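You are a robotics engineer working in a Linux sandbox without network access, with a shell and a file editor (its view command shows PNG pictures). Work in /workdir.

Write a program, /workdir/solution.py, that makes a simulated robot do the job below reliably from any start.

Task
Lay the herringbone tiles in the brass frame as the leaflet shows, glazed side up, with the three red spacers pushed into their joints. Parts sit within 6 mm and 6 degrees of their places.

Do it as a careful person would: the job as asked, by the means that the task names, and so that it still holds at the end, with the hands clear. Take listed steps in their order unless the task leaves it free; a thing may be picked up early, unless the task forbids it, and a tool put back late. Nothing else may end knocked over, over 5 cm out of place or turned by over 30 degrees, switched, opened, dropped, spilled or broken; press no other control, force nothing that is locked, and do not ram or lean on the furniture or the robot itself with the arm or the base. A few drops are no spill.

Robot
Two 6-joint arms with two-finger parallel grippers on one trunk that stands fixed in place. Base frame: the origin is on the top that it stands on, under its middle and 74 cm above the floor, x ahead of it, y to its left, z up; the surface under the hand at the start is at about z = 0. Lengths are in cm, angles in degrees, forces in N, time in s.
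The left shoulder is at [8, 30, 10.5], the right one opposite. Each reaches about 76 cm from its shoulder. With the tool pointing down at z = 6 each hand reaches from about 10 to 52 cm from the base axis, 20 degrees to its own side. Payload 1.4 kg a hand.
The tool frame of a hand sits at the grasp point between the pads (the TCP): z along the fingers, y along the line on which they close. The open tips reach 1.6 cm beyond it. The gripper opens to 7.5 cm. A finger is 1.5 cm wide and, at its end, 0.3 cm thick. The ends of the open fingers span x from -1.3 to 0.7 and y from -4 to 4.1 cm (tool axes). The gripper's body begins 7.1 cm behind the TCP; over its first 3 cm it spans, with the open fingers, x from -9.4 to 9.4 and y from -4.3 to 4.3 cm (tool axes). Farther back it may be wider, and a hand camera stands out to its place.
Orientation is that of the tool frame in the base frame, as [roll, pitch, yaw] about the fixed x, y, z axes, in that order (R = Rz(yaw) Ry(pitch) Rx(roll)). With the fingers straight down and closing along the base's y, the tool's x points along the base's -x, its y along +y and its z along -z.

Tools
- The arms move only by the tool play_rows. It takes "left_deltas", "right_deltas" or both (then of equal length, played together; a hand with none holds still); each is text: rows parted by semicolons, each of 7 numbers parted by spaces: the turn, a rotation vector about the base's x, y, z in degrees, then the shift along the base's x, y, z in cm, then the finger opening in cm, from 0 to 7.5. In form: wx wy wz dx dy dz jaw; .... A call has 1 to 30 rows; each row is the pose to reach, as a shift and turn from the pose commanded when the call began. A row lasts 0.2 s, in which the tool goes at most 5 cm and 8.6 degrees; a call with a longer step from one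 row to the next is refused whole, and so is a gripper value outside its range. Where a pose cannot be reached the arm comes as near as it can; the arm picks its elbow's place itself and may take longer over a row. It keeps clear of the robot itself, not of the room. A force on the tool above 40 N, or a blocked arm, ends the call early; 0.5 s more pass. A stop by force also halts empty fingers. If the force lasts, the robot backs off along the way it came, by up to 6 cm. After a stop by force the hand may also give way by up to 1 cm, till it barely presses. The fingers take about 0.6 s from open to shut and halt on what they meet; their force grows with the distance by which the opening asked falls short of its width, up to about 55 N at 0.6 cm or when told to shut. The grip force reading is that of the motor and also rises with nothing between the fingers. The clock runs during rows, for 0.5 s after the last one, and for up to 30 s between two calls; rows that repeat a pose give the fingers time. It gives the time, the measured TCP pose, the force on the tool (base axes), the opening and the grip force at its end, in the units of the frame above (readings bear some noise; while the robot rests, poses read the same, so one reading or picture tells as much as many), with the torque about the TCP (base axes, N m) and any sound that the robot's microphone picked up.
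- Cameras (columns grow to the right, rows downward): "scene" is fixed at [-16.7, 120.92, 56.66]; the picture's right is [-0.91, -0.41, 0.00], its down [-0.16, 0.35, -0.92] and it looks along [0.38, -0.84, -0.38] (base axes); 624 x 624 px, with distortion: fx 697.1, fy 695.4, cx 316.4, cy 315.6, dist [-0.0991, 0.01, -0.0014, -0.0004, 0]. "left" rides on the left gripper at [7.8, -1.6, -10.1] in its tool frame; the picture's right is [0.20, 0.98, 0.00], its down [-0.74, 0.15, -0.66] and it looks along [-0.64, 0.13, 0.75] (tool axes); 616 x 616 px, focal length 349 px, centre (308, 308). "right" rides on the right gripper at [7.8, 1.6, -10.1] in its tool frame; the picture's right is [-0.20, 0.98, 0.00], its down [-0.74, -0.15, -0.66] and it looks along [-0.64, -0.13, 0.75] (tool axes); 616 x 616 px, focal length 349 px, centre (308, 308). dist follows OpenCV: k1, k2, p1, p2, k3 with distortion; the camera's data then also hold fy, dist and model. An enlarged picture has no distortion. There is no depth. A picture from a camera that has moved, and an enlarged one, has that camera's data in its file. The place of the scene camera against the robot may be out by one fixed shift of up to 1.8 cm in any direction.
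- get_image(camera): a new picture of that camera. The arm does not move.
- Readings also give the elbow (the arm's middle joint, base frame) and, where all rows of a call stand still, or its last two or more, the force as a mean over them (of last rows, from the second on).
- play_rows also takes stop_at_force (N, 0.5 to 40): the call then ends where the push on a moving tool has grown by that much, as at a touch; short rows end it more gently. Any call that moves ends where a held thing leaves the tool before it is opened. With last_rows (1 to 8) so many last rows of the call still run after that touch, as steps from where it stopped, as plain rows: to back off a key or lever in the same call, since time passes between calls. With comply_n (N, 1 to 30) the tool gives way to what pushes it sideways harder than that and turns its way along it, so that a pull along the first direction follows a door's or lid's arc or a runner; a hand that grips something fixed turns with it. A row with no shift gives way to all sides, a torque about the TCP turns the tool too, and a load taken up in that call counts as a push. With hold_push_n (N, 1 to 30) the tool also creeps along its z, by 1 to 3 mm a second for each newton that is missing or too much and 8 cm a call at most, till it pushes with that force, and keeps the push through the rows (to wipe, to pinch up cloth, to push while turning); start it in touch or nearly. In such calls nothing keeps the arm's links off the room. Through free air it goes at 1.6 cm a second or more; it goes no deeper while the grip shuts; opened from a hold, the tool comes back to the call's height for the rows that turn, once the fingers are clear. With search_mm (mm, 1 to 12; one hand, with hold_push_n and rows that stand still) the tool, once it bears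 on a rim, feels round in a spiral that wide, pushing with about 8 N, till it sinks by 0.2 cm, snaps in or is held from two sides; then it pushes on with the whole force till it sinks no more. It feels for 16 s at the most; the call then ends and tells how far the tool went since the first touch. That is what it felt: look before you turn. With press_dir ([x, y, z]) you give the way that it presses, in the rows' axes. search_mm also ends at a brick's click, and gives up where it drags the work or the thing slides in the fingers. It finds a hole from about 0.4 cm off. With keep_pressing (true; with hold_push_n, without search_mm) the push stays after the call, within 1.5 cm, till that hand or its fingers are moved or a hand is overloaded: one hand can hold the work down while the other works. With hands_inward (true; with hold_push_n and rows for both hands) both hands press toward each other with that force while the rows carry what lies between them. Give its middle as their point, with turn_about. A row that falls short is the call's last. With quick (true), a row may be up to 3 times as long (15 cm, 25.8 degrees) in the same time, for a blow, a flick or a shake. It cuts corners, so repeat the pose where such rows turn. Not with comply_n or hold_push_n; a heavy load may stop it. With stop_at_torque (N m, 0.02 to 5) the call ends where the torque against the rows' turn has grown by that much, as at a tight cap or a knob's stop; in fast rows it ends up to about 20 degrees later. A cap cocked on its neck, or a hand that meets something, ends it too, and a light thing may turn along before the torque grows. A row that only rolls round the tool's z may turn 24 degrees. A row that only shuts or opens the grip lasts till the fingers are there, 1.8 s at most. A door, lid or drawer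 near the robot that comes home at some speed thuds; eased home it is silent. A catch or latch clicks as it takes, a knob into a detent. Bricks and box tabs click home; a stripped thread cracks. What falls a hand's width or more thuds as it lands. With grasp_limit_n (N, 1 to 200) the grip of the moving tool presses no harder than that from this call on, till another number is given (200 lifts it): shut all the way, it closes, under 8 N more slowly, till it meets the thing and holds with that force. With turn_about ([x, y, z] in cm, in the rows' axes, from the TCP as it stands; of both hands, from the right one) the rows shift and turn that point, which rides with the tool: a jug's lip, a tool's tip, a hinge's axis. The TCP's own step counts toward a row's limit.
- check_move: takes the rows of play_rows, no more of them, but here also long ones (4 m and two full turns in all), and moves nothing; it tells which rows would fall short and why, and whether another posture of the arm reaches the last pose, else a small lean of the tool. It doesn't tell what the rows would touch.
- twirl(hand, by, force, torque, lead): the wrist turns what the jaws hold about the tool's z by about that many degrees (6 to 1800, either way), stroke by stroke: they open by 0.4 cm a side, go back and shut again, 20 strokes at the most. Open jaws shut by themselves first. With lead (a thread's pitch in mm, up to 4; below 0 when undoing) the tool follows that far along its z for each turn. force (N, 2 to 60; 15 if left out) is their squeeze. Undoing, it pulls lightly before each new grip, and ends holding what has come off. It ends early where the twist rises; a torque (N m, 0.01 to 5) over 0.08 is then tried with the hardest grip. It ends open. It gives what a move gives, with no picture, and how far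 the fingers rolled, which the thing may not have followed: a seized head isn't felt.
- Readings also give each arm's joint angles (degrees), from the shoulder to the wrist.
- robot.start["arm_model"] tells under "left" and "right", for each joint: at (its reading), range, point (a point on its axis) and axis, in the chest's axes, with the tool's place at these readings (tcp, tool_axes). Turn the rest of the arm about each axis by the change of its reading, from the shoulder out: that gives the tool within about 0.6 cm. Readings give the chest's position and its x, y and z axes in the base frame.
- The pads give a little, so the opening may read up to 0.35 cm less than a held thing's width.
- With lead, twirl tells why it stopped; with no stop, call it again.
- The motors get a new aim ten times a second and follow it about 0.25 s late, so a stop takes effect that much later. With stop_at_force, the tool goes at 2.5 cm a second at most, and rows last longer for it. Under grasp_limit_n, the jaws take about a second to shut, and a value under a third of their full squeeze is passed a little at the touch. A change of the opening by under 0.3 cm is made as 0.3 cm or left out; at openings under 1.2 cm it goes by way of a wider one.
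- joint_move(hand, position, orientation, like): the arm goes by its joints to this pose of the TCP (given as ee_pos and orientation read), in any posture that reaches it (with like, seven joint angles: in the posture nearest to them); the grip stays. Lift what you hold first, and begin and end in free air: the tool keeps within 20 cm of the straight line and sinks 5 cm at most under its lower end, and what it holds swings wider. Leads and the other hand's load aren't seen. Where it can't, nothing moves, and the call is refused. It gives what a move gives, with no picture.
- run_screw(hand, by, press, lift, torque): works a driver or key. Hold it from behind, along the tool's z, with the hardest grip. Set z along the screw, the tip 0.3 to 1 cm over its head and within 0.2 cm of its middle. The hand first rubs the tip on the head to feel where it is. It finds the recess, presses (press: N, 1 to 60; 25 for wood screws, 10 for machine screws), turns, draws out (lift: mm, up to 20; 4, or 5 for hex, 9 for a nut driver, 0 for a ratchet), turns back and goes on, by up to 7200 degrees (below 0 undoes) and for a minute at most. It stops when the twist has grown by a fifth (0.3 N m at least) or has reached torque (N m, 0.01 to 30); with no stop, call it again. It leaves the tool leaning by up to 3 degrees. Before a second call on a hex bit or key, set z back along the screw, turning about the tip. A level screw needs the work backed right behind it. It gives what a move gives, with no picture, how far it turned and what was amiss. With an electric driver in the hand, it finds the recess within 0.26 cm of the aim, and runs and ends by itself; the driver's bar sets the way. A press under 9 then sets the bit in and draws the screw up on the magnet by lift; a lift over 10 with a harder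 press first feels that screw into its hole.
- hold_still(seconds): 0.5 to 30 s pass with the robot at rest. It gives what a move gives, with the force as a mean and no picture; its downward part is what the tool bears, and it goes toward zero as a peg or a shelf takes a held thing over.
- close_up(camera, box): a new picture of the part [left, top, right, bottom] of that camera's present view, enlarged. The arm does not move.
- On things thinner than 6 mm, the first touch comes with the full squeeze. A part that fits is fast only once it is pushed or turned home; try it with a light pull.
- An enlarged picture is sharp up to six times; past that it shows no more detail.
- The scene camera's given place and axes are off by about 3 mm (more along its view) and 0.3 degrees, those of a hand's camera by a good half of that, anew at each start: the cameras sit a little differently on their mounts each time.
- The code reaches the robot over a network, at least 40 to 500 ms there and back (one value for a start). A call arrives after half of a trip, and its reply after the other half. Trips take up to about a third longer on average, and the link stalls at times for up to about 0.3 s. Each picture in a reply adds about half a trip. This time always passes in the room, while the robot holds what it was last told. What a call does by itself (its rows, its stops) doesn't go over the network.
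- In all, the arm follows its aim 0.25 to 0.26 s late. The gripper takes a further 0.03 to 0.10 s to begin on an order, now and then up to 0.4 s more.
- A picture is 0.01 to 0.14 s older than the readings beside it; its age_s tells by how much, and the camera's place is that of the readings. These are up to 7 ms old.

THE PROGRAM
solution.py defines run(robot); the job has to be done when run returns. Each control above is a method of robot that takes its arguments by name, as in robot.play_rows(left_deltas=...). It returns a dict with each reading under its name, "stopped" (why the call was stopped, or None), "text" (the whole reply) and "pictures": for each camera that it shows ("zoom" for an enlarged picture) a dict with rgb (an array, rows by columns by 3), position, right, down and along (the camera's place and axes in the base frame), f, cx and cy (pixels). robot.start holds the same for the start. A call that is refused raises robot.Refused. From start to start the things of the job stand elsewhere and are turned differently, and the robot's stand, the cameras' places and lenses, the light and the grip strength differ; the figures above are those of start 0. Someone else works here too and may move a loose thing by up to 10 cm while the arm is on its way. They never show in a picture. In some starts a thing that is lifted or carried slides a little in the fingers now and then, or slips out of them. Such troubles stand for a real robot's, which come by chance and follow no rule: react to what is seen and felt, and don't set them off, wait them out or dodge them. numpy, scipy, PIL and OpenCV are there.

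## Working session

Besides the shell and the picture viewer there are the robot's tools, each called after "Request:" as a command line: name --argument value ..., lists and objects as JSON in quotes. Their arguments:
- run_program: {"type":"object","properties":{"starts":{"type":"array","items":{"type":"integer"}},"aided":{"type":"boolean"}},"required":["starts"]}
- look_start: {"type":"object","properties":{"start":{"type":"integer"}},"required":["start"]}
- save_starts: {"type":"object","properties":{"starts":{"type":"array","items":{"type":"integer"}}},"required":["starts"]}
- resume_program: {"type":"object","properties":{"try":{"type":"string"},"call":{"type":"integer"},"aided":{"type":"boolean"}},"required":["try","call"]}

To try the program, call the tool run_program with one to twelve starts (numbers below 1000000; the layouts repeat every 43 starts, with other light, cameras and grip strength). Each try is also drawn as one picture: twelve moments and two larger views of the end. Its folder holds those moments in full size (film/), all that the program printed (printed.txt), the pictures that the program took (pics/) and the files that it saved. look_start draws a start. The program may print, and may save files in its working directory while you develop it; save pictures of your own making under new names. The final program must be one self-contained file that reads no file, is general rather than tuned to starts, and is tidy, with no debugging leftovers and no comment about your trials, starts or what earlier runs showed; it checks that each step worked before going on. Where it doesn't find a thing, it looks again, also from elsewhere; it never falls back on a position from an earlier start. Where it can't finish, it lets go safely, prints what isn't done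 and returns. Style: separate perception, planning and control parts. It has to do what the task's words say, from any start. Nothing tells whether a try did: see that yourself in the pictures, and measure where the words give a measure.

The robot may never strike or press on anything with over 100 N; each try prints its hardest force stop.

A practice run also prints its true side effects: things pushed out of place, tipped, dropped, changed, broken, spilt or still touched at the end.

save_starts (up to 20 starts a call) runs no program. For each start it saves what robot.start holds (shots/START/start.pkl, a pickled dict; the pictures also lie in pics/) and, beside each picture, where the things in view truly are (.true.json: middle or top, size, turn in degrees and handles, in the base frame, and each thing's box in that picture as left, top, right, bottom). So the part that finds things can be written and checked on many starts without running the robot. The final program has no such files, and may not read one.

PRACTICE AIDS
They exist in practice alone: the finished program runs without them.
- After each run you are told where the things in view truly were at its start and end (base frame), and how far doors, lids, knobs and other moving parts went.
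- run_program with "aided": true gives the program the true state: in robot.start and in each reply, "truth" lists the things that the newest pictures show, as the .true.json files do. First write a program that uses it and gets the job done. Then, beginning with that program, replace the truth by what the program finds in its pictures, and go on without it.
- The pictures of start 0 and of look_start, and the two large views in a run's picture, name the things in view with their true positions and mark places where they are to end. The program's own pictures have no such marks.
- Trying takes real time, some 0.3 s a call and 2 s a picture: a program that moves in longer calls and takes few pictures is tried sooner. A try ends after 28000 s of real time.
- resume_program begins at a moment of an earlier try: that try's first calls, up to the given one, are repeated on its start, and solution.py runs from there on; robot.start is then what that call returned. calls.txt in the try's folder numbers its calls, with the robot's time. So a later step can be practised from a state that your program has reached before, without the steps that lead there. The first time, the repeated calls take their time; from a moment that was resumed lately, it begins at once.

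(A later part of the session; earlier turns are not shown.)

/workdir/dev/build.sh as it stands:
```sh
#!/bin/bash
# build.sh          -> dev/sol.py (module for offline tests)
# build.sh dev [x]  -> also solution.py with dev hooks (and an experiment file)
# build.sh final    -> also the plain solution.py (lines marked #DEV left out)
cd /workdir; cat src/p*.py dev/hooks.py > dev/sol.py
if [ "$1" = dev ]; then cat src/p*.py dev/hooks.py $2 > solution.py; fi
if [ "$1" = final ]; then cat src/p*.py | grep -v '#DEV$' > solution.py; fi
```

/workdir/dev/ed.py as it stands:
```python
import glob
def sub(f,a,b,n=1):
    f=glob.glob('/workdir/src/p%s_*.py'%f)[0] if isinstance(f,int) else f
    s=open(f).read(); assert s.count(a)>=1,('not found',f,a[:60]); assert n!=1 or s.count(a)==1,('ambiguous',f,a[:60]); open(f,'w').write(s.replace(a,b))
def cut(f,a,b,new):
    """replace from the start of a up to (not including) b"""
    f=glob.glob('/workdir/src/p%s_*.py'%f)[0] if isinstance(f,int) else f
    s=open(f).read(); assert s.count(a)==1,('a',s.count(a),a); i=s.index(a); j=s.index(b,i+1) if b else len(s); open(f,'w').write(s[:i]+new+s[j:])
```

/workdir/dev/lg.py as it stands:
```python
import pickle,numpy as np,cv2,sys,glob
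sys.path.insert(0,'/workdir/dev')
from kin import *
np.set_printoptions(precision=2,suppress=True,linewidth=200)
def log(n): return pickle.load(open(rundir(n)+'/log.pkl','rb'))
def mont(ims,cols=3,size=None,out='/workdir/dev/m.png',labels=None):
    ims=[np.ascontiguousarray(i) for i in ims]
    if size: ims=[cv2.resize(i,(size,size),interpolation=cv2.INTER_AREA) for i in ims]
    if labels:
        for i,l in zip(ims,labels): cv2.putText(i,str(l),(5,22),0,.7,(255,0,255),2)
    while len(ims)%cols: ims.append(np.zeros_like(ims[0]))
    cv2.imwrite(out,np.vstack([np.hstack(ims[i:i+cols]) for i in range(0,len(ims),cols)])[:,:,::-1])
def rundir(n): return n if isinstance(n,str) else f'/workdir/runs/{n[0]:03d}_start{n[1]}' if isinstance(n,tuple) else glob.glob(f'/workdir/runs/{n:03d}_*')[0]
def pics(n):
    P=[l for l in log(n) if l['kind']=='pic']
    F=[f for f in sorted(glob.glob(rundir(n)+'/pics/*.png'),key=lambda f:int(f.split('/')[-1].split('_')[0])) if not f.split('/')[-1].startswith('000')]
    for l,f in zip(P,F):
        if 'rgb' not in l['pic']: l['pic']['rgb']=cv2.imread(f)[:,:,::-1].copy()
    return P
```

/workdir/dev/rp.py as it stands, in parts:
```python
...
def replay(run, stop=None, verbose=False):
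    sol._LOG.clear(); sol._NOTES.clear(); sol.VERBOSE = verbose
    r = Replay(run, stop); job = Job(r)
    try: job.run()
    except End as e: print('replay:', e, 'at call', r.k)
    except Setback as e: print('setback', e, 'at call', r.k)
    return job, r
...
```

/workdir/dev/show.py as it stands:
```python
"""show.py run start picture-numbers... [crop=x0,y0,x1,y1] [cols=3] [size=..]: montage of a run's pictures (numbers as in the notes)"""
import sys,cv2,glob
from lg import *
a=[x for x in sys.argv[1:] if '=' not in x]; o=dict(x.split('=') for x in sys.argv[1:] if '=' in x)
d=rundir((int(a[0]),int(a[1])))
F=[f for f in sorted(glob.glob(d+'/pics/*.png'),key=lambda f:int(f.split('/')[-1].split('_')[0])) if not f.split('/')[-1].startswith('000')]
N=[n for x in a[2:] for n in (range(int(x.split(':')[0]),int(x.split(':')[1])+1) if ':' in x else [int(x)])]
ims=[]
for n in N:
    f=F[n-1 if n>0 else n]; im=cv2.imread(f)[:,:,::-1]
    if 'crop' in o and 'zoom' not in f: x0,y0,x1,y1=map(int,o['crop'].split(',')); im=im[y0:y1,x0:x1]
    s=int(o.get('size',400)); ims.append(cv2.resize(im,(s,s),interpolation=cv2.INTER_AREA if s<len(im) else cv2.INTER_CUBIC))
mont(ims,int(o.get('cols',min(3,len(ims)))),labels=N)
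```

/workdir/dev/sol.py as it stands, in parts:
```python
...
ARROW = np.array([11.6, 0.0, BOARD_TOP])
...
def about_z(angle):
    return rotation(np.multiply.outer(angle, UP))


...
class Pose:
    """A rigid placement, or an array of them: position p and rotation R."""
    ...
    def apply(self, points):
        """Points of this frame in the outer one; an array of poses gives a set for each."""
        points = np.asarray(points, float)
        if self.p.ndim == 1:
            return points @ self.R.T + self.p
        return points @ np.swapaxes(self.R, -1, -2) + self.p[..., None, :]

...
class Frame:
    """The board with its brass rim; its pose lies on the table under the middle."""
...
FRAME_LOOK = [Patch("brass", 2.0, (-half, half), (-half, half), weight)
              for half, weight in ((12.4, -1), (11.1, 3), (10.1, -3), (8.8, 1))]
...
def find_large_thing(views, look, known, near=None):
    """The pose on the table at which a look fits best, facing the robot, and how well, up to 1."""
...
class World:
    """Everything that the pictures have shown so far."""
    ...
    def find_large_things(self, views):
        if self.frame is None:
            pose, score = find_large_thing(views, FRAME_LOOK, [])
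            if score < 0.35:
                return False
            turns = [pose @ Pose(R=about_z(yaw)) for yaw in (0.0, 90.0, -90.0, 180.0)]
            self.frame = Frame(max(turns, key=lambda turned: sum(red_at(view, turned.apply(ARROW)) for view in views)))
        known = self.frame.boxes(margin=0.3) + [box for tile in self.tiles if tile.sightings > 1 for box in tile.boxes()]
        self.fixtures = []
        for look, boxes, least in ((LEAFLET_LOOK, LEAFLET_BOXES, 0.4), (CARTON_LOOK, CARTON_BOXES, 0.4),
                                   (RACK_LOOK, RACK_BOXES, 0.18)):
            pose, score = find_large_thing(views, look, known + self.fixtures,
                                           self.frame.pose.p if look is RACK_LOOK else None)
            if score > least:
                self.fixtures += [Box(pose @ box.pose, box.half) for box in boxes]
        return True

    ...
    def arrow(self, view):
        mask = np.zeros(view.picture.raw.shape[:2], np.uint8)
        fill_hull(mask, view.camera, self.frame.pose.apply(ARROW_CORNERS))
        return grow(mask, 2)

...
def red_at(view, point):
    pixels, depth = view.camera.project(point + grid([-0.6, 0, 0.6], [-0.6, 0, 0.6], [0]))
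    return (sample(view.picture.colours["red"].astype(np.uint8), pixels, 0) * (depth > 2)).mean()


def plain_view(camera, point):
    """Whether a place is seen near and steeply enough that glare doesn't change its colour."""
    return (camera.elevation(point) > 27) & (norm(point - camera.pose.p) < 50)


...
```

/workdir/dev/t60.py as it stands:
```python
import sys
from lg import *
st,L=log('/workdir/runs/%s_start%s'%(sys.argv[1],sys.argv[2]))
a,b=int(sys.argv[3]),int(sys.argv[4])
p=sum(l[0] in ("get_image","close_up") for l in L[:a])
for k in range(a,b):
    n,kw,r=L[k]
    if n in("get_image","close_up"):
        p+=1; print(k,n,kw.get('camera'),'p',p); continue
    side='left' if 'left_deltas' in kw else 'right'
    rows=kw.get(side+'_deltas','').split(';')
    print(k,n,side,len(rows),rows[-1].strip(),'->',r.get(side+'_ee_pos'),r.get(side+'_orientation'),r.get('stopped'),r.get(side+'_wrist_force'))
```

```bash
cd /workdir/dev; export OMP_NUM_THREADS=1; (timeout 500 python synth.py 3 5 2>&1 | tail -8 | cut -c1-250); ./build.sh dev
```

```text
3 r0 r0 r24 r0 r0 r8 r8 r24 l24 r0 S0:r0 S29:l30>30,r0 S108:r68>30,r15 8s
4 l0 l16 l0 l0 l0 l16 l0 l16 l0 l24 S0:l-30 S29:l0 S29:l15 2s
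```

Request:
run_program --starts '[15,12,11,13,17,19]' --aided true

```text
start 15: the program ran to its end; ended at 1037 s after 821 calls; force stops 0; side effects: none; picture: runs/025_start15/film.png
truly, at the start (base frame, cm): long teal tile middle [1.0, 11.8, 0.6], turned -18.0 degrees; long teal tile middle [19.8, 32.6, 0.6], turned -46.0 degrees; long teal tile middle [-4.5, 21.5, 0.6], turned -172.0 degrees; square teal tile middle [18.4, 20.9, 0.6], turned -145.0 degrees; square teal tile middle [15.7, 43.8, 0.6], turned -179.0 degrees; long white tile middle [-0.6, -16.2, 0.6], turned -107.0 degrees; long white tile middle [13.7, -17.6, 0.6], turned -9.0 degrees; long white tile middle [24.0, -42.3, 0.6], turned -150.0 degrees; square white tile middle [27.1, -30.9, 0.6], turned 36.0 degrees; square white tile middle [30.9, -16.5, 0.6], turned 52.0 degrees; red tile spacer middle [40.4, 31.6, 1.4], turned -5.0 degrees; red tile spacer middle [13.2, 4.1, 2.7], turned 176.0 degrees; red tile spacer middle [24.3, 1.0, 2.7], turned -45.0 degrees; thinset carton middle [52.0, 46.0, 7.0], turned -82.0 degrees; leaflet middle [49.1, 0.3, 13.3], turned -94.0 degrees
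truly, at the end (base frame, cm): long teal tile middle [17.5, 0.1, 1.8], turned 90.0 degrees; long teal tile middle [22.6, -5.0, 1.8], turned -90.0 degrees; long teal tile middle [12.4, 5.0, 1.8], turned -90.0 degrees; square teal tile middle [27.6, -7.6, 1.8], turned 180.0 degrees; square teal tile middle [27.6, 7.6, 1.8], turned 179.0 degrees; long white tile middle [15.0, -7.6, 1.8], turned -179.0 degrees; long white tile middle [19.9, 7.6, 1.8], turned -180.0 degrees; long white tile middle [25.2, 2.6, 1.8], turned 179.0 degrees; square white tile middle [12.3, -2.5, 1.8], turned -178.0 degrees; square white tile middle [27.7, -2.6, 1.8], turned 90.0 degrees; red tile spacer middle [14.9, -5.0, 3.0], turned 1.0 degrees; red tile spacer middle [25.1, 5.1, 3.0], turned -1.0 degrees; red tile spacer middle [20.1, 0.1, 3.0], turned -91.0 degrees; thinset carton middle [52.0, 46.0, 7.0], turned -82.0 degrees
Done: the ten tiles are laid and the three spacers are in their joints.
calls 821 pictures 217 cpu 109 setbacks 6 nudges 3

start 12: the program ran to its end; ended at 1192 s after 881 calls; force stops 0; side effects: none; picture: runs/025_start12/film.png
truly, at the start (base frame, cm): long teal tile middle [17.6, 17.3, 0.6], turned -129.0 degrees; long teal tile middle [34.5, 29.7, 0.6], turned 165.0 degrees; long teal tile middle [20.8, 28.6, 0.6], turned 20.0 degrees; square teal tile middle [35.8, 20.4, 0.6], turned 158.0 degrees; square teal tile middle [64.6, 20.8, 0.6], turned -156.0 degrees; long white tile middle [29.9, -25.5, 0.6], turned 32.0 degrees; long white tile middle [41.0, -43.4, 0.6], turned -152.0 degrees; long white tile middle [27.4, -44.8, 0.6], turned -153.0 degrees; square white tile middle [41.4, -27.8, 0.6], turned -146.0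 degrees; square white tile middle [15.9, -14.7, 0.6], turned 78.0 degrees; red tile spacer middle [27.9, 13.5, 1.4], turned -3.0 degrees; red tile spacer middle [44.3, 26.2, 1.2], turned 82.0 degrees; red tile spacer middle [31.4, 41.9, 1.2], turned -155.0 degrees; thinset carton middle [67.0, 41.0, 7.0], turned -82.0 degrees; leaflet middle [63.1, -6.5, 13.3], turned -87.0 degrees
truly, at the end (base frame, cm): long teal tile middle [32.5, -4.9, 1.8], turned -89.0 degrees; long teal tile middle [37.6, -10.0, 1.8], turned 89.0 degrees; long teal tile middle [27.5, 0.2, 1.8], turned -90.0 degrees; square teal tile middle [42.6, 2.7, 1.8], turned 90.0 degrees; square teal tile middle [42.6, -12.6, 1.8], turned 4.0 degrees; long white tile middle [40.3, -2.4, 1.8], turned 0.0 degrees; long white tile middle [30.0, -12.6, 1.8], turned -179.0 degrees; long white tile middle [34.9, 2.7, 1.8], turned -179.0 degrees; square white tile middle [42.8, -7.6, 1.8], turned -89.0 degrees; square white tile middle [27.4, -7.5, 1.8], turned 1.0 degrees; red tile spacer middle [40.1, 0.2, 3.0], turned -1.0 degrees; red tile spacer middle [30.0, -10.0, 3.0], turned 0.0 degrees; red tile spacer middle [35.0, -4.9, 3.0], turned -90.0 degrees
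Done: the ten tiles are laid and the three spacers are in their joints.
calls 881 pictures 241 cpu 110 setbacks 0 nudges 5

start 11: the program ran to its end; ended at 891 s after 762 calls; force stops 0; side effects: none; picture: runs/025_start11/film.png
truly, at the start (base frame, cm): long teal tile middle [19.6, 35.9, 0.6], turned -168.0 degrees; long teal tile middle [39.4, 54.8, 0.6], turned -123.0 degrees; long teal tile middle [29.1, 65.8, 0.6], turned 172.0 degrees; square teal tile middle [37.4, 35.2, 0.6], turned -103.0 degrees; square teal tile middle [54.7, 29.1, 0.6], turned -47.0 degrees; long white tile middle [15.5, 7.0, 0.6], turned -111.0 degrees; long white tile middle [35.7, -3.8, 0.6], turned 5.0 degrees; long white tile middle [13.4, -13.0, 0.6], turned -154.0 degrees; square white tile middle [32.8, -24.8, 0.6], turned 114.0 degrees; square white tile middle [47.9, -25.1, 0.6], turned 17.0 degrees; red tile spacer middle [30.5, 39.1, 1.4], turned -121.0 degrees; red tile spacer middle [48.9, 29.1, 1.2], turned -56.0 degrees; red tile spacer middle [40.5, 8.1, 2.7], turned -122.0 degrees; leaflet middle [63.3, -0.8, 13.3], turned -90.0 degrees; thinset carton middle [67.0, 61.0, 7.0], turned -82.0 degrees
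truly, at the end (base frame, cm): long teal tile middle [27.4, 20.1, 1.8], turned -90.0 degrees; long teal tile middle [37.5, 9.9, 1.8], turned 91.0 degrees; long teal tile middle [32.4, 15.1, 1.8], turned 91.0 degrees; square teal tile middle [42.6, 22.8, 1.8], turned -180.0 degrees; square teal tile middle [42.5, 7.2, 1.8], turned -90.0 degrees; long white tile middle [34.8, 22.7, 1.8], turned 1.0 degrees; long white tile middle [40.1, 17.6, 1.8], turned 0.0 degrees; long white tile middle [30.0, 7.3, 1.8], turned -179.0 degrees; square white tile middle [27.3, 12.6, 1.8], turned -90.0 degrees; square white tile middle [42.5, 12.4, 1.8], turned 91.0 degrees; red tile spacer middle [29.9, 10.0, 3.0], turned -2.0 degrees; red tile spacer middle [34.9, 15.0, 3.0], turned -89.0 degrees; red tile spacer middle [40.0, 20.2, 3.0], turned 1.0 degrees
Done: the ten tiles are laid and the three spacers are in their joints.
calls 762 pictures 191 cpu 78 setbacks 2 nudges 2

start 13: the program ran to its end; ended at 1291 s after 923 calls; force stops 0; side effects: none; picture: runs/025_start13/film.png
truly, at the start (base frame, cm): long teal tile middle [33.3, -5.5, 0.6], turned 5.0 degrees; long teal tile middle [58.2, -6.9, 0.6], turned -134.0 degrees; long teal tile middle [19.8, -4.1, 0.6], turned 98.0 degrees; square teal tile middle [32.6, 5.2, 0.6], turned -84.0 degrees; square teal tile middle [41.2, 7.8, 0.6], turned -130.0 degrees; long white tile middle [36.5, -47.6, 0.6], turned 60.0 degrees; long white tile middle [13.2, -59.0, 0.6], turned 118.0 degrees; long white tile middle [47.7, -61.8, 0.6], turned 106.0 degrees; square white tile middle [46.3, -46.0, 0.6], turned -133.0 degrees; square white tile middle [31.0, -71.4, 0.6], turned -33.0 degrees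; red tile spacer middle [55.5, -1.8, 1.4], turned -156.0 degrees; red tile spacer middle [49.9, 12.6, 1.2], turned 35.0 degrees; red tile spacer middle [34.1, 12.2, 1.2], turned -175.0 degrees; leaflet middle [65.2, -37.1, 13.3], turned -89.0 degrees; thinset carton middle [67.0, 21.0, 7.0], turned -82.0 degrees; toe kick clip middle [14.6, 59.9, 1.2], turned -84.0 degrees
truly, at the end (base frame, cm): long teal tile middle [32.5, -25.0, 1.8], turned 90.0 degrees; long teal tile middle [27.4, -20.2, 1.8], turned -90.0 degrees; long teal tile middle [37.6, -30.1, 1.8], turned 90.0 degrees; square teal tile middle [42.8, -17.4, 1.8], turned -89.0 degrees; square teal tile middle [42.7, -32.6, 1.8], turned -180.0 degrees; long white tile middle [40.2, -22.5, 1.8], turned -2.0 degrees; long white tile middle [35.2, -17.4, 1.8], turned -180.0 degrees; long white tile middle [30.0, -32.7, 1.8], turned -180.0 degrees; square white tile middle [42.6, -27.5, 1.8], turned -89.0 degrees; square white tile middle [27.3, -27.7, 1.8], turned -90.0 degrees; red tile spacer middle [35.0, -24.9, 3.0], turned -91.0 degrees; red tile spacer middle [30.0, -30.2, 3.0], turned 2.0 degrees; red tile spacer middle [40.3, -20.0, 3.0], turned -1.0 degrees; toe kick clip middle [5.1, 60.0, 1.2], turned -90.0 degrees
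Done: the ten tiles are laid and the three spacers are in their joints.
calls 923 pictures 237 cpu 151 setbacks 3 nudges 1

start 17: the program ran to its end; ended at 877 s after 645 calls; force stops 0; side effects: none; picture: runs/025_start17/film.png
truly, at the start (base frame, cm): long teal tile middle [16.4, -9.6, 0.6], turned -152.0 degrees; long teal tile middle [51.3, 15.8, 0.6], turned 93.0 degrees; long teal tile middle [8.4, 9.5, 0.6], turned -85.0 degrees; square teal tile middle [42.3, -5.3, 0.6], turned 103.0 degrees; square teal tile middle [40.1, 18.2, 0.6], turned -137.0 degrees; long white tile middle [33.1, -64.4, 0.6], turned 125.0 degrees; long white tile middle [25.9, -49.1, 0.6], turned 17.0 degrees; long white tile middle [40.5, -43.7, 0.6], turned -42.0 degrees; square white tile middle [16.0, -42.3, 0.6], turned -8.0 degrees; square white tile middle [11.5, -55.8, 0.6], turned -7.0 degrees; red tile spacer middle [26.1, 16.8, 1.4], turned -75.0 degrees; red tile spacer middle [59.0, 7.8, 1.2], turned 173.0 degrees; red tile spacer middle [36.5, -2.2, 1.2], turned 124.0 degrees; leaflet middle [59.2, -42.1, 13.3], turned -93.0 degrees; thinset carton middle [67.0, 21.0, 7.0], turned -82.0 degrees; toe kick clip middle [14.6, 59.9, 1.2], turned -84.0 degrees
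truly, at the end (base frame, cm): long teal tile middle [37.6, -30.0, 1.8], turned -90.0 degrees; long teal tile middle [27.5, -19.8, 1.8], turned 91.0 degrees; long teal tile middle [32.4, -24.9, 1.8], turned -90.0 degrees; square teal tile middle [42.8, -17.3, 1.8], turned 89.0 degrees; square teal tile middle [42.6, -32.5, 1.8], turned -180.0 degrees; long white tile middle [30.0, -32.6, 1.8], turned 180.0 degrees; long white tile middle [40.1, -22.3, 1.8], turned 0.0 degrees; long white tile middle [35.0, -17.2, 1.8], turned 0.0 degrees; square white tile middle [42.7, -27.5, 1.8], turned 90.0 degrees; square white tile middle [27.3, -27.4, 1.8], turned 0.0 degrees; red tile spacer middle [29.9, -30.0, 3.0], turned 1.0 degrees; red tile spacer middle [35.0, -24.8, 3.0], turned -90.0 degrees; red tile spacer middle [40.1, -19.8, 3.0], turned -1.0 degrees
Done: the ten tiles are laid and the three spacers are in their joints.
calls 645 pictures 165 cpu 75 setbacks 0 nudges 0

start 19: the program ran to its end; ended at 1418 s after 1070 calls; force stops 0; side effects: none; picture: runs/025_start19/film.png
truly, at the start (base frame, cm): long teal tile middle [42.0, 27.4, 0.6], turned 101.0 degrees; long teal tile middle [6.1, 13.2, 0.6], turned -25.0 degrees; long teal tile middle [27.7, 44.8, 0.6], turned 156.0 degrees; square teal tile middle [58.8, 27.7, 0.6], turned 115.0 degrees; square teal tile middle [43.0, 43.5, 0.6], turned 32.0 degrees; long white tile middle [14.0, -7.9, 0.6], turned 63.0 degrees; long white tile middle [33.1, -23.5, 0.6], turned -152.0 degrees; long white tile middle [19.8, -36.1, 0.6], turned 34.0 degrees; square white tile middle [41.3, -10.8, 0.6], turned -93.0 degrees; square white tile middle [23.8, -14.4, 0.6], turned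 161.0 degrees; red tile spacer middle [33.3, 19.2, 1.4], turned -79.0 degrees; red tile spacer middle [41.0, 30.6, 2.5], turned 160.0 degrees; red tile spacer middle [32.9, -3.7, 2.7], turned 174.0 degrees; leaflet middle [59.1, -6.7, 13.3], turned -91.0 degrees; thinset carton middle [67.0, 51.0, 7.0], turned -82.0 degrees
truly, at the end (base frame, cm): long teal tile middle [40.0, 12.6, 1.8], turned 0.0 degrees; long teal tile middle [35.0, 7.6, 1.8], turned 0.0 degrees; long teal tile middle [29.8, 2.5, 1.8], turned -180.0 degrees; square teal tile middle [27.5, -2.5, 1.8], turned 0.0 degrees; square teal tile middle [42.7, -2.8, 1.8], turned 0.0 degrees; long white tile middle [42.6, 4.9, 1.8], turned 90.0 degrees; long white tile middle [37.5, 0.0, 1.8], turned -90.0 degrees; long white tile middle [27.4, 10.2, 1.8], turned 90.0 degrees; square white tile middle [32.5, -2.6, 1.8], turned 180.0 degrees; square white tile middle [32.5, 12.6, 1.8], turned 180.0 degrees; red tile spacer middle [40.0, -0.2, 3.0], turned -90.0 degrees; red tile spacer middle [29.9, 10.1, 3.0], turned -90.0 degrees; red tile spacer middle [34.9, 5.1, 3.0], turned -180.0 degrees
Done: the ten tiles are laid and the three spacers are in their joints.
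calls 1070 pictures 315 cpu 120 setbacks 19 nudges 4
```

```bash
cd /workdir/dev; python score.py 25 | cut -c1-220; grep -h "SETBACK" ../runs/025_start19/notes.txt | cut -c1-160
```

```text
025_start11 t=891 calls 762 pics 191 nudges 2 staged 2 fetch 0 search 0 pecks 4
    OK   tiles 10 (max 0.21 cm 1.0 deg) spacers 3 (max 0.14 cm 2.0 deg tilt 0 z [3. 3. 3.])
      [123 p37] the fingers didn't close on the square white tile
      [129 p38] the square white tile doesn't show where it was
025_start12 t=1192 calls 881 pics 241 nudges 5 staged 3 fetch 1 search 0 pecks 4
    OK   tiles 10 (max 0.21 cm 4.0 deg) spacers 3 (max 0.14 cm 1.0 deg tilt 0 z [3. 3. 3.])
025_start13 t=1290 calls 923 pics 237 nudges 1 staged 8 fetch 0 search 0 pecks 3
    OK   tiles 10 (max 0.30 cm 2.0 deg) spacers 3 (max 0.22 cm 2.0 deg tilt 0 z [3. 3. 3.])
      [239 p63] the long white tile doesn't show between the fingers
      [480 p116] the spacer doesn't show where it was
      [737 p187] the fingers met something on their way down to the spacer
025_start15 t=1036 calls 821 pics 217 nudges 3 staged 4 fetch 0 search 2 pecks 3
    OK   tiles 10 (max 0.11 cm 2.0 deg) spacers 3 (max 0.14 cm 1.0 deg tilt 0 z [3. 3. 3.])
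      [353 p88] no clear way for the left arm
      [353 p88] no clear way for the left arm
      [353 p88] no clear way for the left arm
      [353 p88] no clear way for the left arm
      [439 p104] the left arm stopped (stopped in row 2 (left hand): the arm was blocked; the commanded pose is now the measured one)
      [449 p105] the left arm stopped (stopped in row 2 (left hand): the arm was blocked; the commanded pose is now the measured one)
025_start17 t=876 calls 645 pics 165 nudges 0 staged 3 fetch 0 search 0 pecks 3
    OK   tiles 10 (max 0.18 cm 1.0 deg) spacers 3 (max 0.20 cm 1.0 deg tilt 0 z [3. 3. 3.])
025_start19 t=1418 calls 1070 pics 315 nudges 4 staged 2 fetch 0 search 0 pecks 3
    FAIL tiles 1 (max 15.45 cm 90.0 deg) spacers 1 (max 7.21 cm 0.0 deg tilt 0 z [3. 3. 3.])
      [62 p28] the spacer doesn't show where it was
      [105 p41] the spacer doesn't show where it was
      [159 p55] the spacer doesn't show where it was
      [212 p69] the spacer doesn't show where it was
      [314 p92] the spacer doesn't show where it was
      [365 p103] the long white tile can't be laid as it is held
      [398 p113] the spacer doesn't show where it was
      [433 p122] the long white tile can't be laid as it is held
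      [462 p130] the spacer doesn't show where it was
      [477 p136] the spacer doesn't show where it was
      ... 19 in all
[62 p28] SETBACK the spacer doesn't show where it was
[105 p41] SETBACK the spacer doesn't show where it was
[159 p55] SETBACK the spacer doesn't show where it was
[212 p69] SETBACK the spacer doesn't show where it was
[314 p92] SETBACK the spacer doesn't show where it was
[365 p103] SETBACK the long white tile can't be laid as it is held
[398 p113] SETBACK the spacer doesn't show where it was
[433 p122] SETBACK the long white tile can't be laid as it is held
[462 p130] SETBACK the spacer doesn't show where it was
[477 p136] SETBACK the spacer doesn't show where it was
[495 p139] SETBACK the long white tile can't be laid as it is held
[527 p149] SETBACK the spacer doesn't show where it was
[574 p163] SETBACK the spacer doesn't show where it was
[619 p176] SETBACK the spacer doesn't show where it was
[721 p203] SETBACK the spacer doesn't show where it was
[855 p246] SETBACK the spacer doesn't show where it was
[872 p252] SETBACK the spacer doesn't show where it was
[927 p268] SETBACK the spacer doesn't show where it was
[1013 p295] SETBACK the spacer doesn't show where it was
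```

View /workdir/runs/025_start19/film.png

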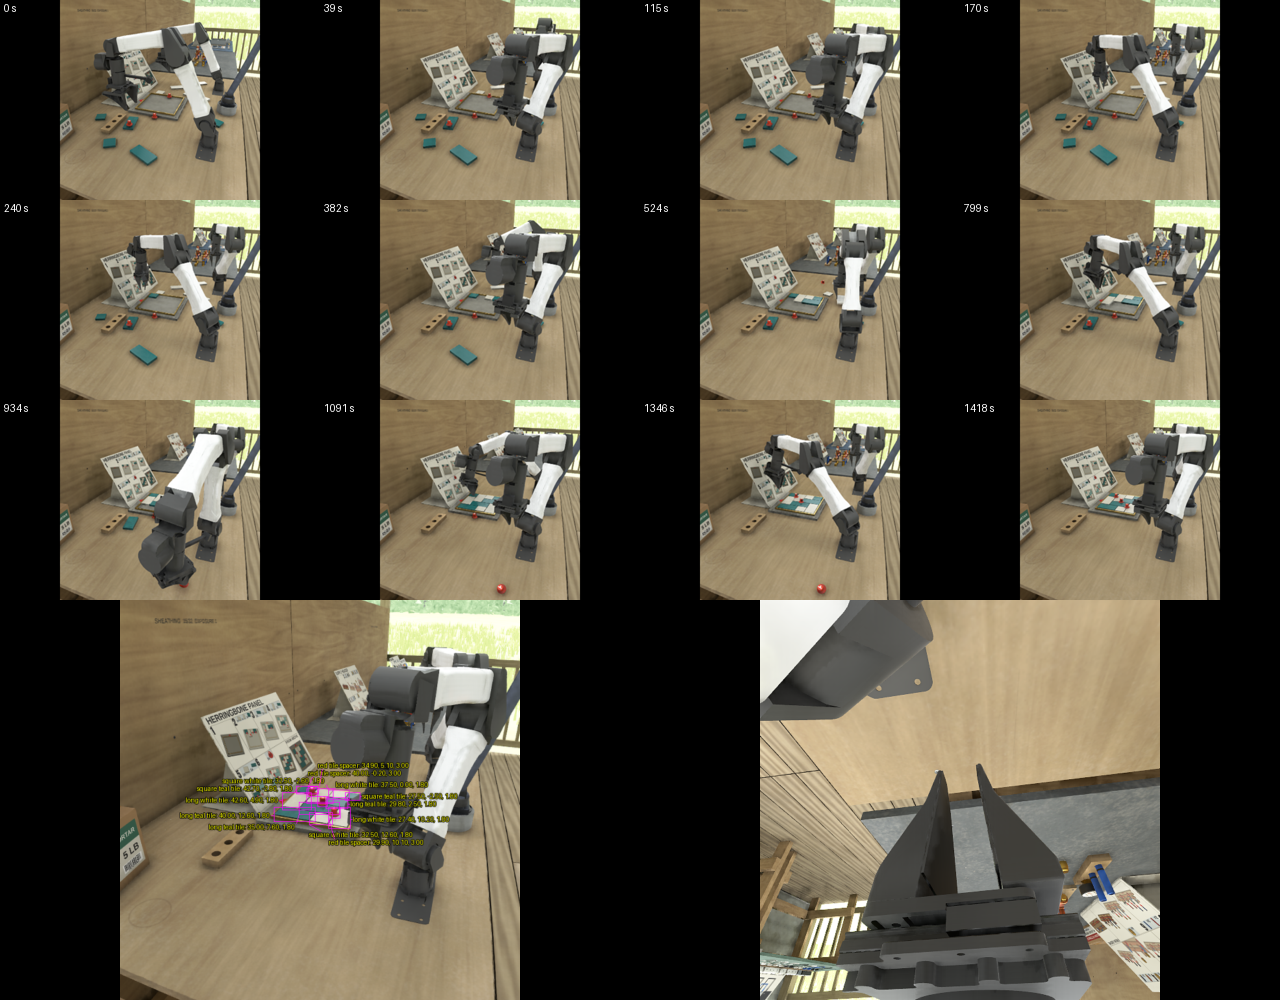

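```bash
cd /workdir/dev; grep -n "^ARROW" ../src/*.py; python show.py 25 19 28 size=616 cols=1; cat > t65.py <<'E'
import sys
from rp import *
np.set_printoptions(precision=2,suppress=True,linewidth=200)
class Stop(BaseException): pass
of=World.find_large_things
def fl(self,views):
    pose,score=find_large_thing(views,FRAME_LOOK,[])
    turns=sorted([pose@Pose(R=about_z(y)) for y in (0.,90.,-90.,180.)],key=lambda t:round(t.yaw/90)%4)
    old=[sum(red_at(v,t.apply(ARROW)) for v in views) for t in turns]
    print(rs,pose.p,round(score,2),'old',np.array(old),end=' ')
    if hasattr(sol,'arrow_evidence'): print('new',np.array([arrow_evidence(views,t) for t in turns]),end='')
    print(flush=True)
    raise Stop
World.find_large_things=fl
for a in sys.argv[1:]:
    rs=tuple(map(int,a.split(':')))
    try: replay(rs)
    except Stop: pass
E
OMP_NUM_THREADS=1 python t65.py 25:19 25:15 25:11 25:12 25:13 25:17 24:14 24:42 24:28
```

```text
../src/p0_head.py:27:ARROW = np.array([11.6, 0.0, BOARD_TOP])
../src/p5_world.py:7:ARROW_CORNERS = np.vstack([grid([10.6], [-2.9, 2.9], [BOARD_TOP]), grid([13.0], [-1.0, 1.0], [BOARD_TOP])])
(25, 19) [34.4  5.1  0. ] 0.7 old [1.44 0.   0.   1.67] 
(25, 15) [18.8  0.3  0. ] 0.63 old [3.33 0.   0.   0.  ] 
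(25, 11) [34.1 16.8  0. ] 0.66 old [1.67 0.   0.   0.  ] 
(25, 12) [34.4 -5.1  0. ] 0.72 old [1.11 0.   0.   0.  ] 
(25, 13) [ 35.6 -24.    0. ] 0.65 old [1.67 0.   0.   0.  ] 
(25, 17) [ 34.7 -24.3   0. ] 0.76 old [1.56 0.   0.   0.  ] 
(24, 14) [34.7  5.7  0. ] 0.72 old [1.22 0.   0.   0.  ] 
(24, 42) [ 34.7 -24.3   0. ] 0.74 old [2.11 0.   0.   0.  ] 
(24, 28) [35.9 -4.5  0. ] 0.75 old [1.33 0.   0.   0.  ] 
```

View /workdir/dev/m.png

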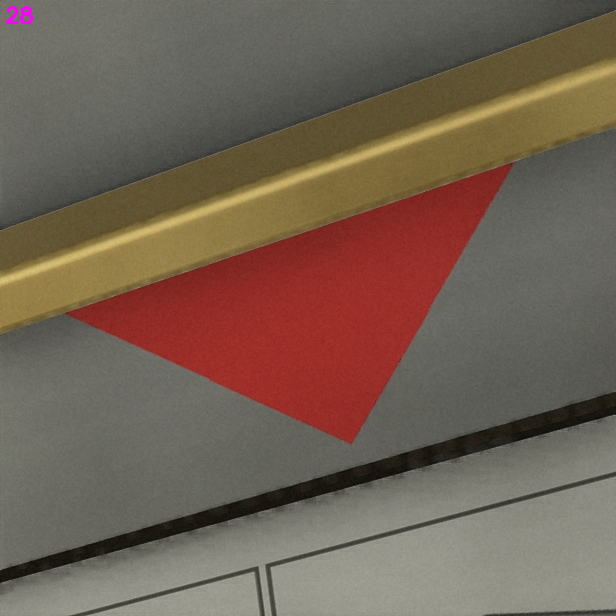

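```bash
cd /workdir/dev; cat > e4.py <<'E'
from ed import *
sub(5,'''            turns = [pose @ Pose(R=about_z(yaw)) for yaw in (0.0, 90.0, -90.0, 180.0)]
            self.frame = Frame(max(turns, key=lambda turned: sum(red_at(view, turned.apply(ARROW)) for view in views)))
''','''            self.frame = Frame(towards_arrow(views, pose))
''')
sub(5,'''def plain_view(''','''def towards_arrow(views, pose):
    """The one of the square frame's four turns whose x axis runs to its red arrow.

    A spacer can look like the arrow, so it takes a bare far side and a clear case to choose another.
    """
    turns = sorted((pose @ Pose(R=about_z(yaw)) for yaw in (0.0, 90.0, -90.0, 180.0)), key=lambda turn: -turn.R[0, 0])
    reds = [sum(red_at(view, turn.apply(ARROW)) for view in views) for turn in turns]
    return turns[np.argmax(reds) if reds[0] < 0.1 and max(reds) > 3 else 0]


def plain_view(''')
E
python e4.py; ./build.sh; grep -v "lay: align\|held True\|insert:" ../runs/025_start15/notes.txt | awk '/^\[3[0-9][0-9] |^\[4[0-9][0-9] /' | cut -c1-210; python t60.py 025 15 428 450 | cut -c1-250
```

```text
[304 p79] PLACED long teal tile [ 0.19  0.04  0.   -0.1  -0.01 -0.58]
[304 p79] STEP 12
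[310 p80] plan long white tile [ 13.1  -17.58   1.1 ] 0 right 0.0 6.4 0.82 True [18.91  7.87  3.26] 0.9
[314 p80] pick: first [-0.07 -0.1  -0.02] [-0.4   0.26  0.18] [0.1 0.2 0.1]
[316 p80] pick: down [ 0.06 -0.01  0.01] [ 0.26 -0.04 -0.11] [-0.6 -1.2 -0.6]
[317 p80] pick: shut [ 0.   -0.04 -0.04] [ 0.18  0.07 -0.11] 4.72
[348 p88] PLACED long white tile [-0.05  0.01  0.01  0.01 -0.1  -0.03]
[348 p88] STEP 13
[353 p88] SETBACK no clear way for the left arm
[353 p88] STEP 14
[353 p88] SETBACK no clear way for the left arm
[353 p88] STEP 15
[353 p88] SETBACK no clear way for the left arm
[353 p88] STEP 16
[353 p88] SETBACK no clear way for the left arm
[353 p88] STEP 17
[358 p89] plan long teal tile [-0.25 11.61  1.09] 0 right -10.0 6.4 4.26 True [16.54  0.14  3.3 ] 5.7
[362 p89] pick: first [ 0.06 -0.16 -0.44] [-0.42 -0.03  0.18] [-0.2  0.1  0.8]
[366 p89] pick: down [-0.04  0.11  0.19] [ 0.38 -0.08  0.05] [ 0.6  1.3 -0.5]
[367 p89] pick: shut [-0.07  0.17  0.06] [ 0.38 -0.08  0.05] 4.73
[386 p94] PLACED long teal tile [ 0.12 -0.04  0.01 -0.13 -0.03  0.04]
[386 p94] STEP 18
[390 p95] plan long white tile [ -1.23 -16.53   1.1 ] 0 right 8.0 6.4 1.91 True [14.12 -7.55  3.27] 1.9
[393 p95] pick: first [ 0.07 -0.08 -0.18] [-0.4  -0.12  0.11] [0.3 0.2 0.1]
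[397 p95] pick: down [ 0.03 -0.1  -0.05] [-0.37 -0.03 -0.18] [0.5 0.  1.1]
[398 p95] pick: shut [ 0.04 -0.09 -0.05] [-0.34  0.07 -0.06] 4.7
[419 p101] PLACED long white tile [ 0.02 -0.03  0.    0.02 -0.19  1.01]
[419 p101] STEP 19
[423 p102] search [11.5  5.5  1. ] right 271
[423 p102] STEP 20
[430 p103] search [ 0.75 13.5   1.  ] left 256
[430 p103] STEP 21
[434 p104] plan long teal tile [-6.1  21.12  1.1 ] 0 left 0.0 6.4 2.18 True [11.32  5.12  3.27] 4.5
[438 p104] pick: first [ 0.32  0.37 -0.15] [ 1.11 -0.78  1.23] [ 0.4 -2.3  1.1]
[439 p104] SETBACK the left arm stopped (stopped in row 2 (left hand): the arm was blocked; the commanded pose is now the measured one)
[440 p104] STEP 22
[444 p105] plan long teal tile [-6.08 21.12  1.1 ] 0 left 0.0 6.4 5.21 True [11.32  5.12  3.27] 7.5
[448 p105] pick: first [ 0.23  0.29 -0.24] [ 0.53 -0.3   0.68] [-2.9 -2.3  4. ]
[449 p105] SETBACK the left arm stopped (stopped in row 2 (left hand): the arm was blocked; the commanded pose is now the measured one)
[450 p105] STEP 23
[454 p106] plan long teal tile [-6.08 21.13  1.1 ] 0 left -22.0 6.4 3.51 True [11.32  5.12  3.31] 7.4
[458 p106] pick: first [ 0.01 -0.07 -0.08] [0.05 0.36 0.38] [-0.2  0.7  0.2]
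[461 p106] pick: down [-0.05  0.    0.04] [-0.19 -0.    0.16] [ 0.4  0.5 -1.4]
[462 p106] pick: shut [ 0.02 -0.   -0.01] [-0.19  0.    0.26] 4.72
[482 p112] PLACED long teal tile [-0.02  0.05  0.01 -0.19 -0.01 -0.07]
[482 p112] STEP 24
[488 p113] plan square white tile [ 26.89 -30.55   1.1 ] 0 right 0.0 6.4 0.05 True [11.52 -2.56  3.27] 0.6
[491 p113] pick: first [ 0.16 -0.12 -0.1 ] [-0.08 -0.17 -0.09] [ 0.1 -1.   1.5]
[495 p113] pick: down [ 0.04  0.04 -0.  ] [ 0.14 -0.13 -0.09] [0.1 1.  0. ]
[496 p113] pick: shut [ 0.03  0.   -0.06] [ 0.03 -0.33  0.01] 4.69
428 play_rows left 1 0.000 0.000 0.000 0.000 0.000 0.000 7.500 -> [-1.16, 12.46, 8.24] [175.4, -0.6, -34.0] None [0.7, -0.8, 0.6]
429 get_image left p 103
430 play_rows left 1 0.000 0.000 0.000 0.000 0.000 0.000 2.000 -> [-1.14, 12.45, 8.24] [175.4, -0.6, -34.0] None [-0.6, 0.4, -0.1]
431 play_rows left 8 3.019 4.627 41.678 -8.050 7.475 -1.045 2.000 -> [-9.01, 20.0, 7.11] [177.2, 4.3, 7.6] None [-1.5, -3.1, 0.9]
432 play_rows left 1 0.000 0.000 0.000 0.000 0.000 0.000 7.500 -> [-9.03, 20.04, 7.11] [177.3, 4.4, 7.7] None [-0.2, 0.1, -0.1]
433 get_image left p 104
434 play_rows left 3 -0.180 0.253 0.367 -0.154 -0.171 -2.867 6.400 -> [-9.51, 19.86, 4.3] [177.3, 4.7, 8.2] None [-2.6, -2.1, 1.7]
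435 play_rows left 2 -0.139 -0.045 -0.133 0.323 0.009 -0.157 6.400 -> [-9.35, 19.78, 4.18] [177.1, 5.0, 8.1] None [-1.9, -0.1, 0.2]
436 play_rows left 2 0.100 -0.313 -0.048 0.163 0.089 -0.037 6.400 -> [-9.37, 19.72, 4.26] [176.9, 5.4, 8.1] None [-2.9, -1.2, 2.0]
437 play_rows left 3 0.354 -0.679 -0.065 0.149 0.145 -1.418 6.400 -> [-9.54, 19.54, 3.04] [176.1, 5.6, 6.8] None [0.4, -2.3, 1.1]
438 play_rows left 2 0.337 0.197 0.571 -0.020 0.175 -0.050 6.400 -> [-9.68, 19.32, 3.06] [175.8, 6.0, 6.4] stopped in row 2 (left hand): the arm was blocked; the commanded pose is now the measured one [0.3, -0.5, -0.5]
439 play_rows left 5 -0.005 -0.010 0.000 0.119 0.013 4.503 6.400 -> [-9.37, 19.49, 7.45] [176.1, 5.4, 6.9] None [0.2, 0.6, -1.4]
440 play_rows left 1 0.000 0.000 0.000 0.000 0.000 0.000 2.000 -> [-9.44, 19.49, 7.5] [176.0, 5.4, 6.9] None [0.0, -0.2, 0.4]
441 play_rows left 2 1.571 -1.165 1.453 0.441 0.523 -0.383 2.000 -> [-9.04, 19.87, 7.19] [177.2, 4.4, 8.1] None [-1.0, 0.4, 0.9]
442 play_rows left 1 0.000 0.000 0.000 0.000 0.000 0.000 7.500 -> [-8.98, 19.99, 7.17] [177.6, 4.1, 8.3] None [0.0, -0.6, 0.6]
443 get_image left p 105
444 play_rows left 3 -0.560 0.567 -0.169 -0.188 -0.145 -2.903 6.400 -> [-9.47, 19.81, 4.47] [177.0, 5.6, 8.2] None [-0.4, -0.4, 1.5]
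445 play_rows left 2 0.238 -0.836 -0.112 0.299 0.034 -0.303 6.400 -> [-9.28, 19.74, 4.09] [177.0, 4.7, 8.1] None [-1.5, 0.1, 1.1]
446 play_rows left 2 0.117 0.056 -0.015 0.109 0.104 0.077 6.400 -> [-9.31, 19.78, 4.14] [176.9, 4.9, 7.9] None [-3.6, -1.7, 2.3]
447 play_rows left 3 0.242 -0.125 0.177 0.103 0.060 -1.273 6.400 -> [-9.44, 19.57, 3.13] [176.6, 5.1, 7.4] None [-2.9, -2.3, 4.0]
448 play_rows left 2 0.506 -0.231 0.621 0.068 0.183 -0.173 6.400 -> [-9.57, 19.41, 3.13] [176.2, 5.4, 6.8] stopped in row 2 (left hand): the arm was blocked; the commanded pose is now the measured one [0.4, 0.0, -0.3]
449 play_rows left 5 -0.004 -0.013 0.000 0.124 0.014 4.501 6.400 -> [-9.19, 19.67, 7.51] [176.5, 4.9, 7.1] None [0.5, -0.5, -1.1]
```

```bash
cd /workdir/dev; grep -h "PLACED\|NUDGE\|nudged\|STAGED" ../runs/025_start12/notes.txt | cut -c1-200; echo; grep -B6 -A1 "SETBACK" ../runs/025_start13/notes.txt | cut -c1-200; grep -h "STAGED\|PUT" ../runs/025_start13/notes.txt | cut -c1-200
```

```text
[86 p29] PLACED square teal tile [-0.05 -0.08  0.    0.01 -0.08  0.44]
[129 p38] PLACED square white tile [ 0.1  -0.04  0.01  0.01 -0.1   0.21]
[170 p44] STAGED square teal tile [13.91 -1.92  1.1 ] 0.01
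[206 p51] PLACED square teal tile [-0.03 -0.03  0.    0.01 -0.11  4.24]
[233 p57] PLACED long white tile [ 0.06  0.06  0.01  0.01 -0.13 -0.71]
[275 p66] PLACED long teal tile [ 0.3   0.16  0.01 -0.14  0.02 -0.1 ]
[275 p66] NUDGE long teal tile [ 0.3   0.16  0.01 -0.14  0.02 -0.1 ] [ 0.16 -0.28 -0.01  0.02  0.14 -0.32] 0.3030493350854813
[314 p81] nudged [ 0.14  0.04  0.   -0.14 -0.01 -0.25]
[355 p91] PLACED long white tile [ 0.01  0.02  0.   -0.01 -0.14  0.32]
[408 p102] PLACED long teal tile [ 0.05  0.19  0.   -0.16  0.01 -0.41]
[441 p109] PLACED long white tile [ 0.03  0.05  0.01 -0.01 -0.18  0.63]
[441 p109] NUDGE long teal tile [ 0.03  0.22  0.01 -0.2  -0.01 -0.5 ] [ 0.26  0.   -0.01 -0.01  0.2   0.51] 0.14370603288249395
[473 p121] nudged [-0.02 -0.02  0.01 -0.14 -0.02  0.58]
[524 p132] PLACED long teal tile [ 0.26 -0.1   0.   -0.15  0.03  0.46]
[569 p141] PLACED square white tile [-0.01 -0.03  0.   -0.03 -0.18  0.99]
[569 p141] NUDGE square teal tile [-0.13 -0.11  0.03 -0.01 -0.21  0.38] [ 0.09  0.16 -0.03  0.01  0.21 -0.36] 0.4666666666666667
[596 p150] nudged [-0.07 -0.04  0.   -0.04 -0.19  0.45]
[596 p150] NUDGE square teal tile [-0.07 -0.04  0.   -0.04 -0.19  0.45] [ 0.03  0.11 -0.    0.04  0.19 -0.36] 0.4666666666666667
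[624 p160] nudged [-0.07 -0.03  0.   -0.04 -0.19  0.53]
[624 p160] NUDGE square teal tile [-0.07 -0.03  0.   -0.04 -0.19  0.53] [ 0.03  0.11 -0.01  0.04  0.19 -0.43] 0.7166666666666667
[661 p175] nudged [-0.02  0.07  0.   -0.03 -0.2   0.22]
[725 p193] PLACED spacer [ 0.17  0.04 -0.02 -0.02 -0.92 -0.7 ]
[778 p209] PLACED spacer [ 0.04  0.17 -0.03 -0.21 -0.4  -0.44]
[803 p215] STAGED spacer [39.36 28.15  1.37] 107.31
[826 p221] STAGED spacer [13.83 -0.1   1.05] 40.89
[867 p233] PLACED spacer [ 0.07 -0.09 -0.07 -0.21 -0.23 -0.34]

[226 p61] STEP 6
[230 p62] plan long white tile [ 15.01 -58.84   1.1 ] 0 right 0.0 6.4 0.03 True [ 35.9  -16.52   3.28] 0.0
[233 p62] pick: first [0.12 0.06 0.05] [ 0.3  -0.34  0.06] [0.3 0.4 0.8]
[234 p62] pick: down [ 0.05 -0.05  0.03] [-0.15 -0.37  0.06] [ 0.4  1.6 -0.2]
[235 p62] pick: shut [-0.   -0.05  0.03] [-0.16 -0.15 -0.03] 4.72
[239 p63] held False [ 0.06 -0.03  1.02] [   0.33   -0.08 -179.97] residual [ 0.06 -0.01 -0.03 -0.08 -0.16 -0.05]
[239 p63] SETBACK the long white tile doesn't show between the fingers
[240 p63] STEP 7
--
[442 p108] STEP 16
[448 p110] plan spacer [55.81 -0.29  0.45] 1 left 42 3.4 1.51 False [22.   0.   0.9] 5.8
[452 p110] pick: first [-0.07  0.02 -0.42] [0.06 0.23 0.05] [ 0.2  0.3 -0.2]
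[455 p110] pick: down [-0.06  0.02  0.02] [-0.09 -0.07 -0.01] [-1.5  1.1  0. ]
[456 p110] pick: shut [-0.03  0.02 -0.03] [-0.19 -0.26 -0.05] 1.48
[461 p112] held True [0.73 0.08 2.52] [108.41  16.11 116.49] residual [ 0.02  0.02  0.03 -0.06  0.12 -0.  ]
[480 p116] SETBACK the spacer doesn't show where it was
[480 p116] STEP 17
--
[717 p183] held True [ 1.29 -0.04  1.55] [34.63 72.66 43.15] residual [0. 0. 0. 0. 0. 0.]
[724 p185] STAGED spacer [19.34  5.37  1.4 ] 105.6
[724 p185] STEP 26
[730 p187] plan spacer [19.51  5.13  1.77] 108 left 68 3.4 3.2 False [16.    4.    1.13] 8.9
[733 p187] pick: first [-0.21  0.04 -0.55] [ 0.14  0.05 -0.21] [-0.2  0.9  8.1]
[737 p187] pick: down [-0.14  0.08 -0.55] [ 0.35  0.09 -0.07] [-3.9  4.4 11.9]
[737 p187] SETBACK the fingers met something on their way down to the spacer
[739 p187] STEP 27
[249 p66] PUT AWAY long white tile [12.02 -6.08  1.1 ] 0.005408935895544915
[363 p89] STAGED long teal tile [ 29.99 -48.     1.1 ] 0.0
[506 p124] STAGED spacer [11.28 -1.3   0.97] 30.93
[700 p179] STAGED spacer [29.97 -1.94  1.37] 108.71
[724 p185] STAGED spacer [19.34  5.37  1.4 ] 105.6
[778 p197] STAGED spacer [24.46  1.4   1.43] 108.07
[811 p206] STAGED spacer [27.12 -3.82  1.46] 107.89
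[837 p212] STAGED spacer [18.31  3.43  1.07] 40.32
[864 p218] STAGED spacer [26.2   1.94  0.94] 32.1
```

```bash
cd /workdir/dev; sed -n '/^\[6[6-9][0-9] /,/^\[87[0-9] /p' ../runs/025_start13/notes.txt | grep "plan\|STAGED\|held\|SETB" | cut -c1-150; python show.py 25 13 63 112 113 114 115 116 size=400 cols=3
```

```text
[670 p171] plan spacer [50.19 13.58  1.25] 109 left 0.0 4.6 17.38 False [24.    0.    1.45] 38.0
[675 p173] plan spacer [50.42 13.56  1.45] 109 left -70 3.4 6.41 False [26.    2.    1.07] 13.4
[680 p175] plan spacer [50.19 13.55  1.29] 109 left 37.0 4.6 17.41 False [30.   -2.    1.44] 38.2
[693 p177] held True [-0.58  0.06  1.2 ] [  79.89  -39.   -115.53] residual [ 0.03 -0.    0.01  0.06 -0.17 -0.02]
[700 p179] STAGED spacer [29.97 -1.94  1.37] 108.71
[707 p181] plan spacer [29.92 -1.91  1.37] 108 right 78 3.4 2.81 False [18.    4.    1.08] 23.1
[717 p183] held True [ 1.29 -0.04  1.55] [34.63 72.66 43.15] residual [0. 0. 0. 0. 0. 0.]
[724 p185] STAGED spacer [19.34  5.37  1.4 ] 105.6
[730 p187] plan spacer [19.51  5.13  1.77] 108 left 68 3.4 3.2 False [16.    4.    1.13] 8.9
[737 p187] SETBACK the fingers met something on their way down to the spacer
[749 p191] plan spacer [19.51  5.48  1.37] 108 left -70 3.4 4.5 False [26.    2.    1.18] 11.7
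[763 p193] held True [-1.31 -0.1   1.65] [  95.75   -3.6  -140.16] residual [0. 0. 0. 0. 0. 0.]
[778 p197] STAGED spacer [24.46  1.4   1.43] 108.07
[795 p202] plan spacer [24.5   1.34  1.42] 108 left 78 3.4 3.27 False [26.   -2.    1.17] 11.0
[804 p204] held True [1.29 0.04 1.3 ] [ 7.28 77.47  9.52] residual [-0.03 -0.01  0.04  0.08  0.09 -0.19]
[811 p206] STAGED spacer [27.12 -3.82  1.46] 107.89
[817 p208] plan spacer [27.1  -3.92  1.46] 108 right 90 3.4 3.83 False [18.    4.    1.17] 25.1
[830 p210] held True [ 1.12 -0.04  1.3 ] [-0.9  89.02 -1.65] residual [0. 0. 0. 0. 0. 0.]
[837 p212] STAGED spacer [18.31  3.43  1.07] 40.32
[844 p214] plan spacer [18.41  3.62  1.  ] 46 left 0 3.4 0.5 False [26.    2.    0.85] 5.3
[857 p216] held True [0.04 0.04 2.26] [  0.69  -0.92 138.46] residual [0.04 0.05 0.07 0.01 0.1  0.07]
[864 p218] STAGED spacer [26.2   1.94  0.94] 32.1
[870 p220] plan spacer [26.35  1.82  0.76] 32 right 15 3.4 1.11 True [ 30.99 -29.48   2.39] 1.1
```

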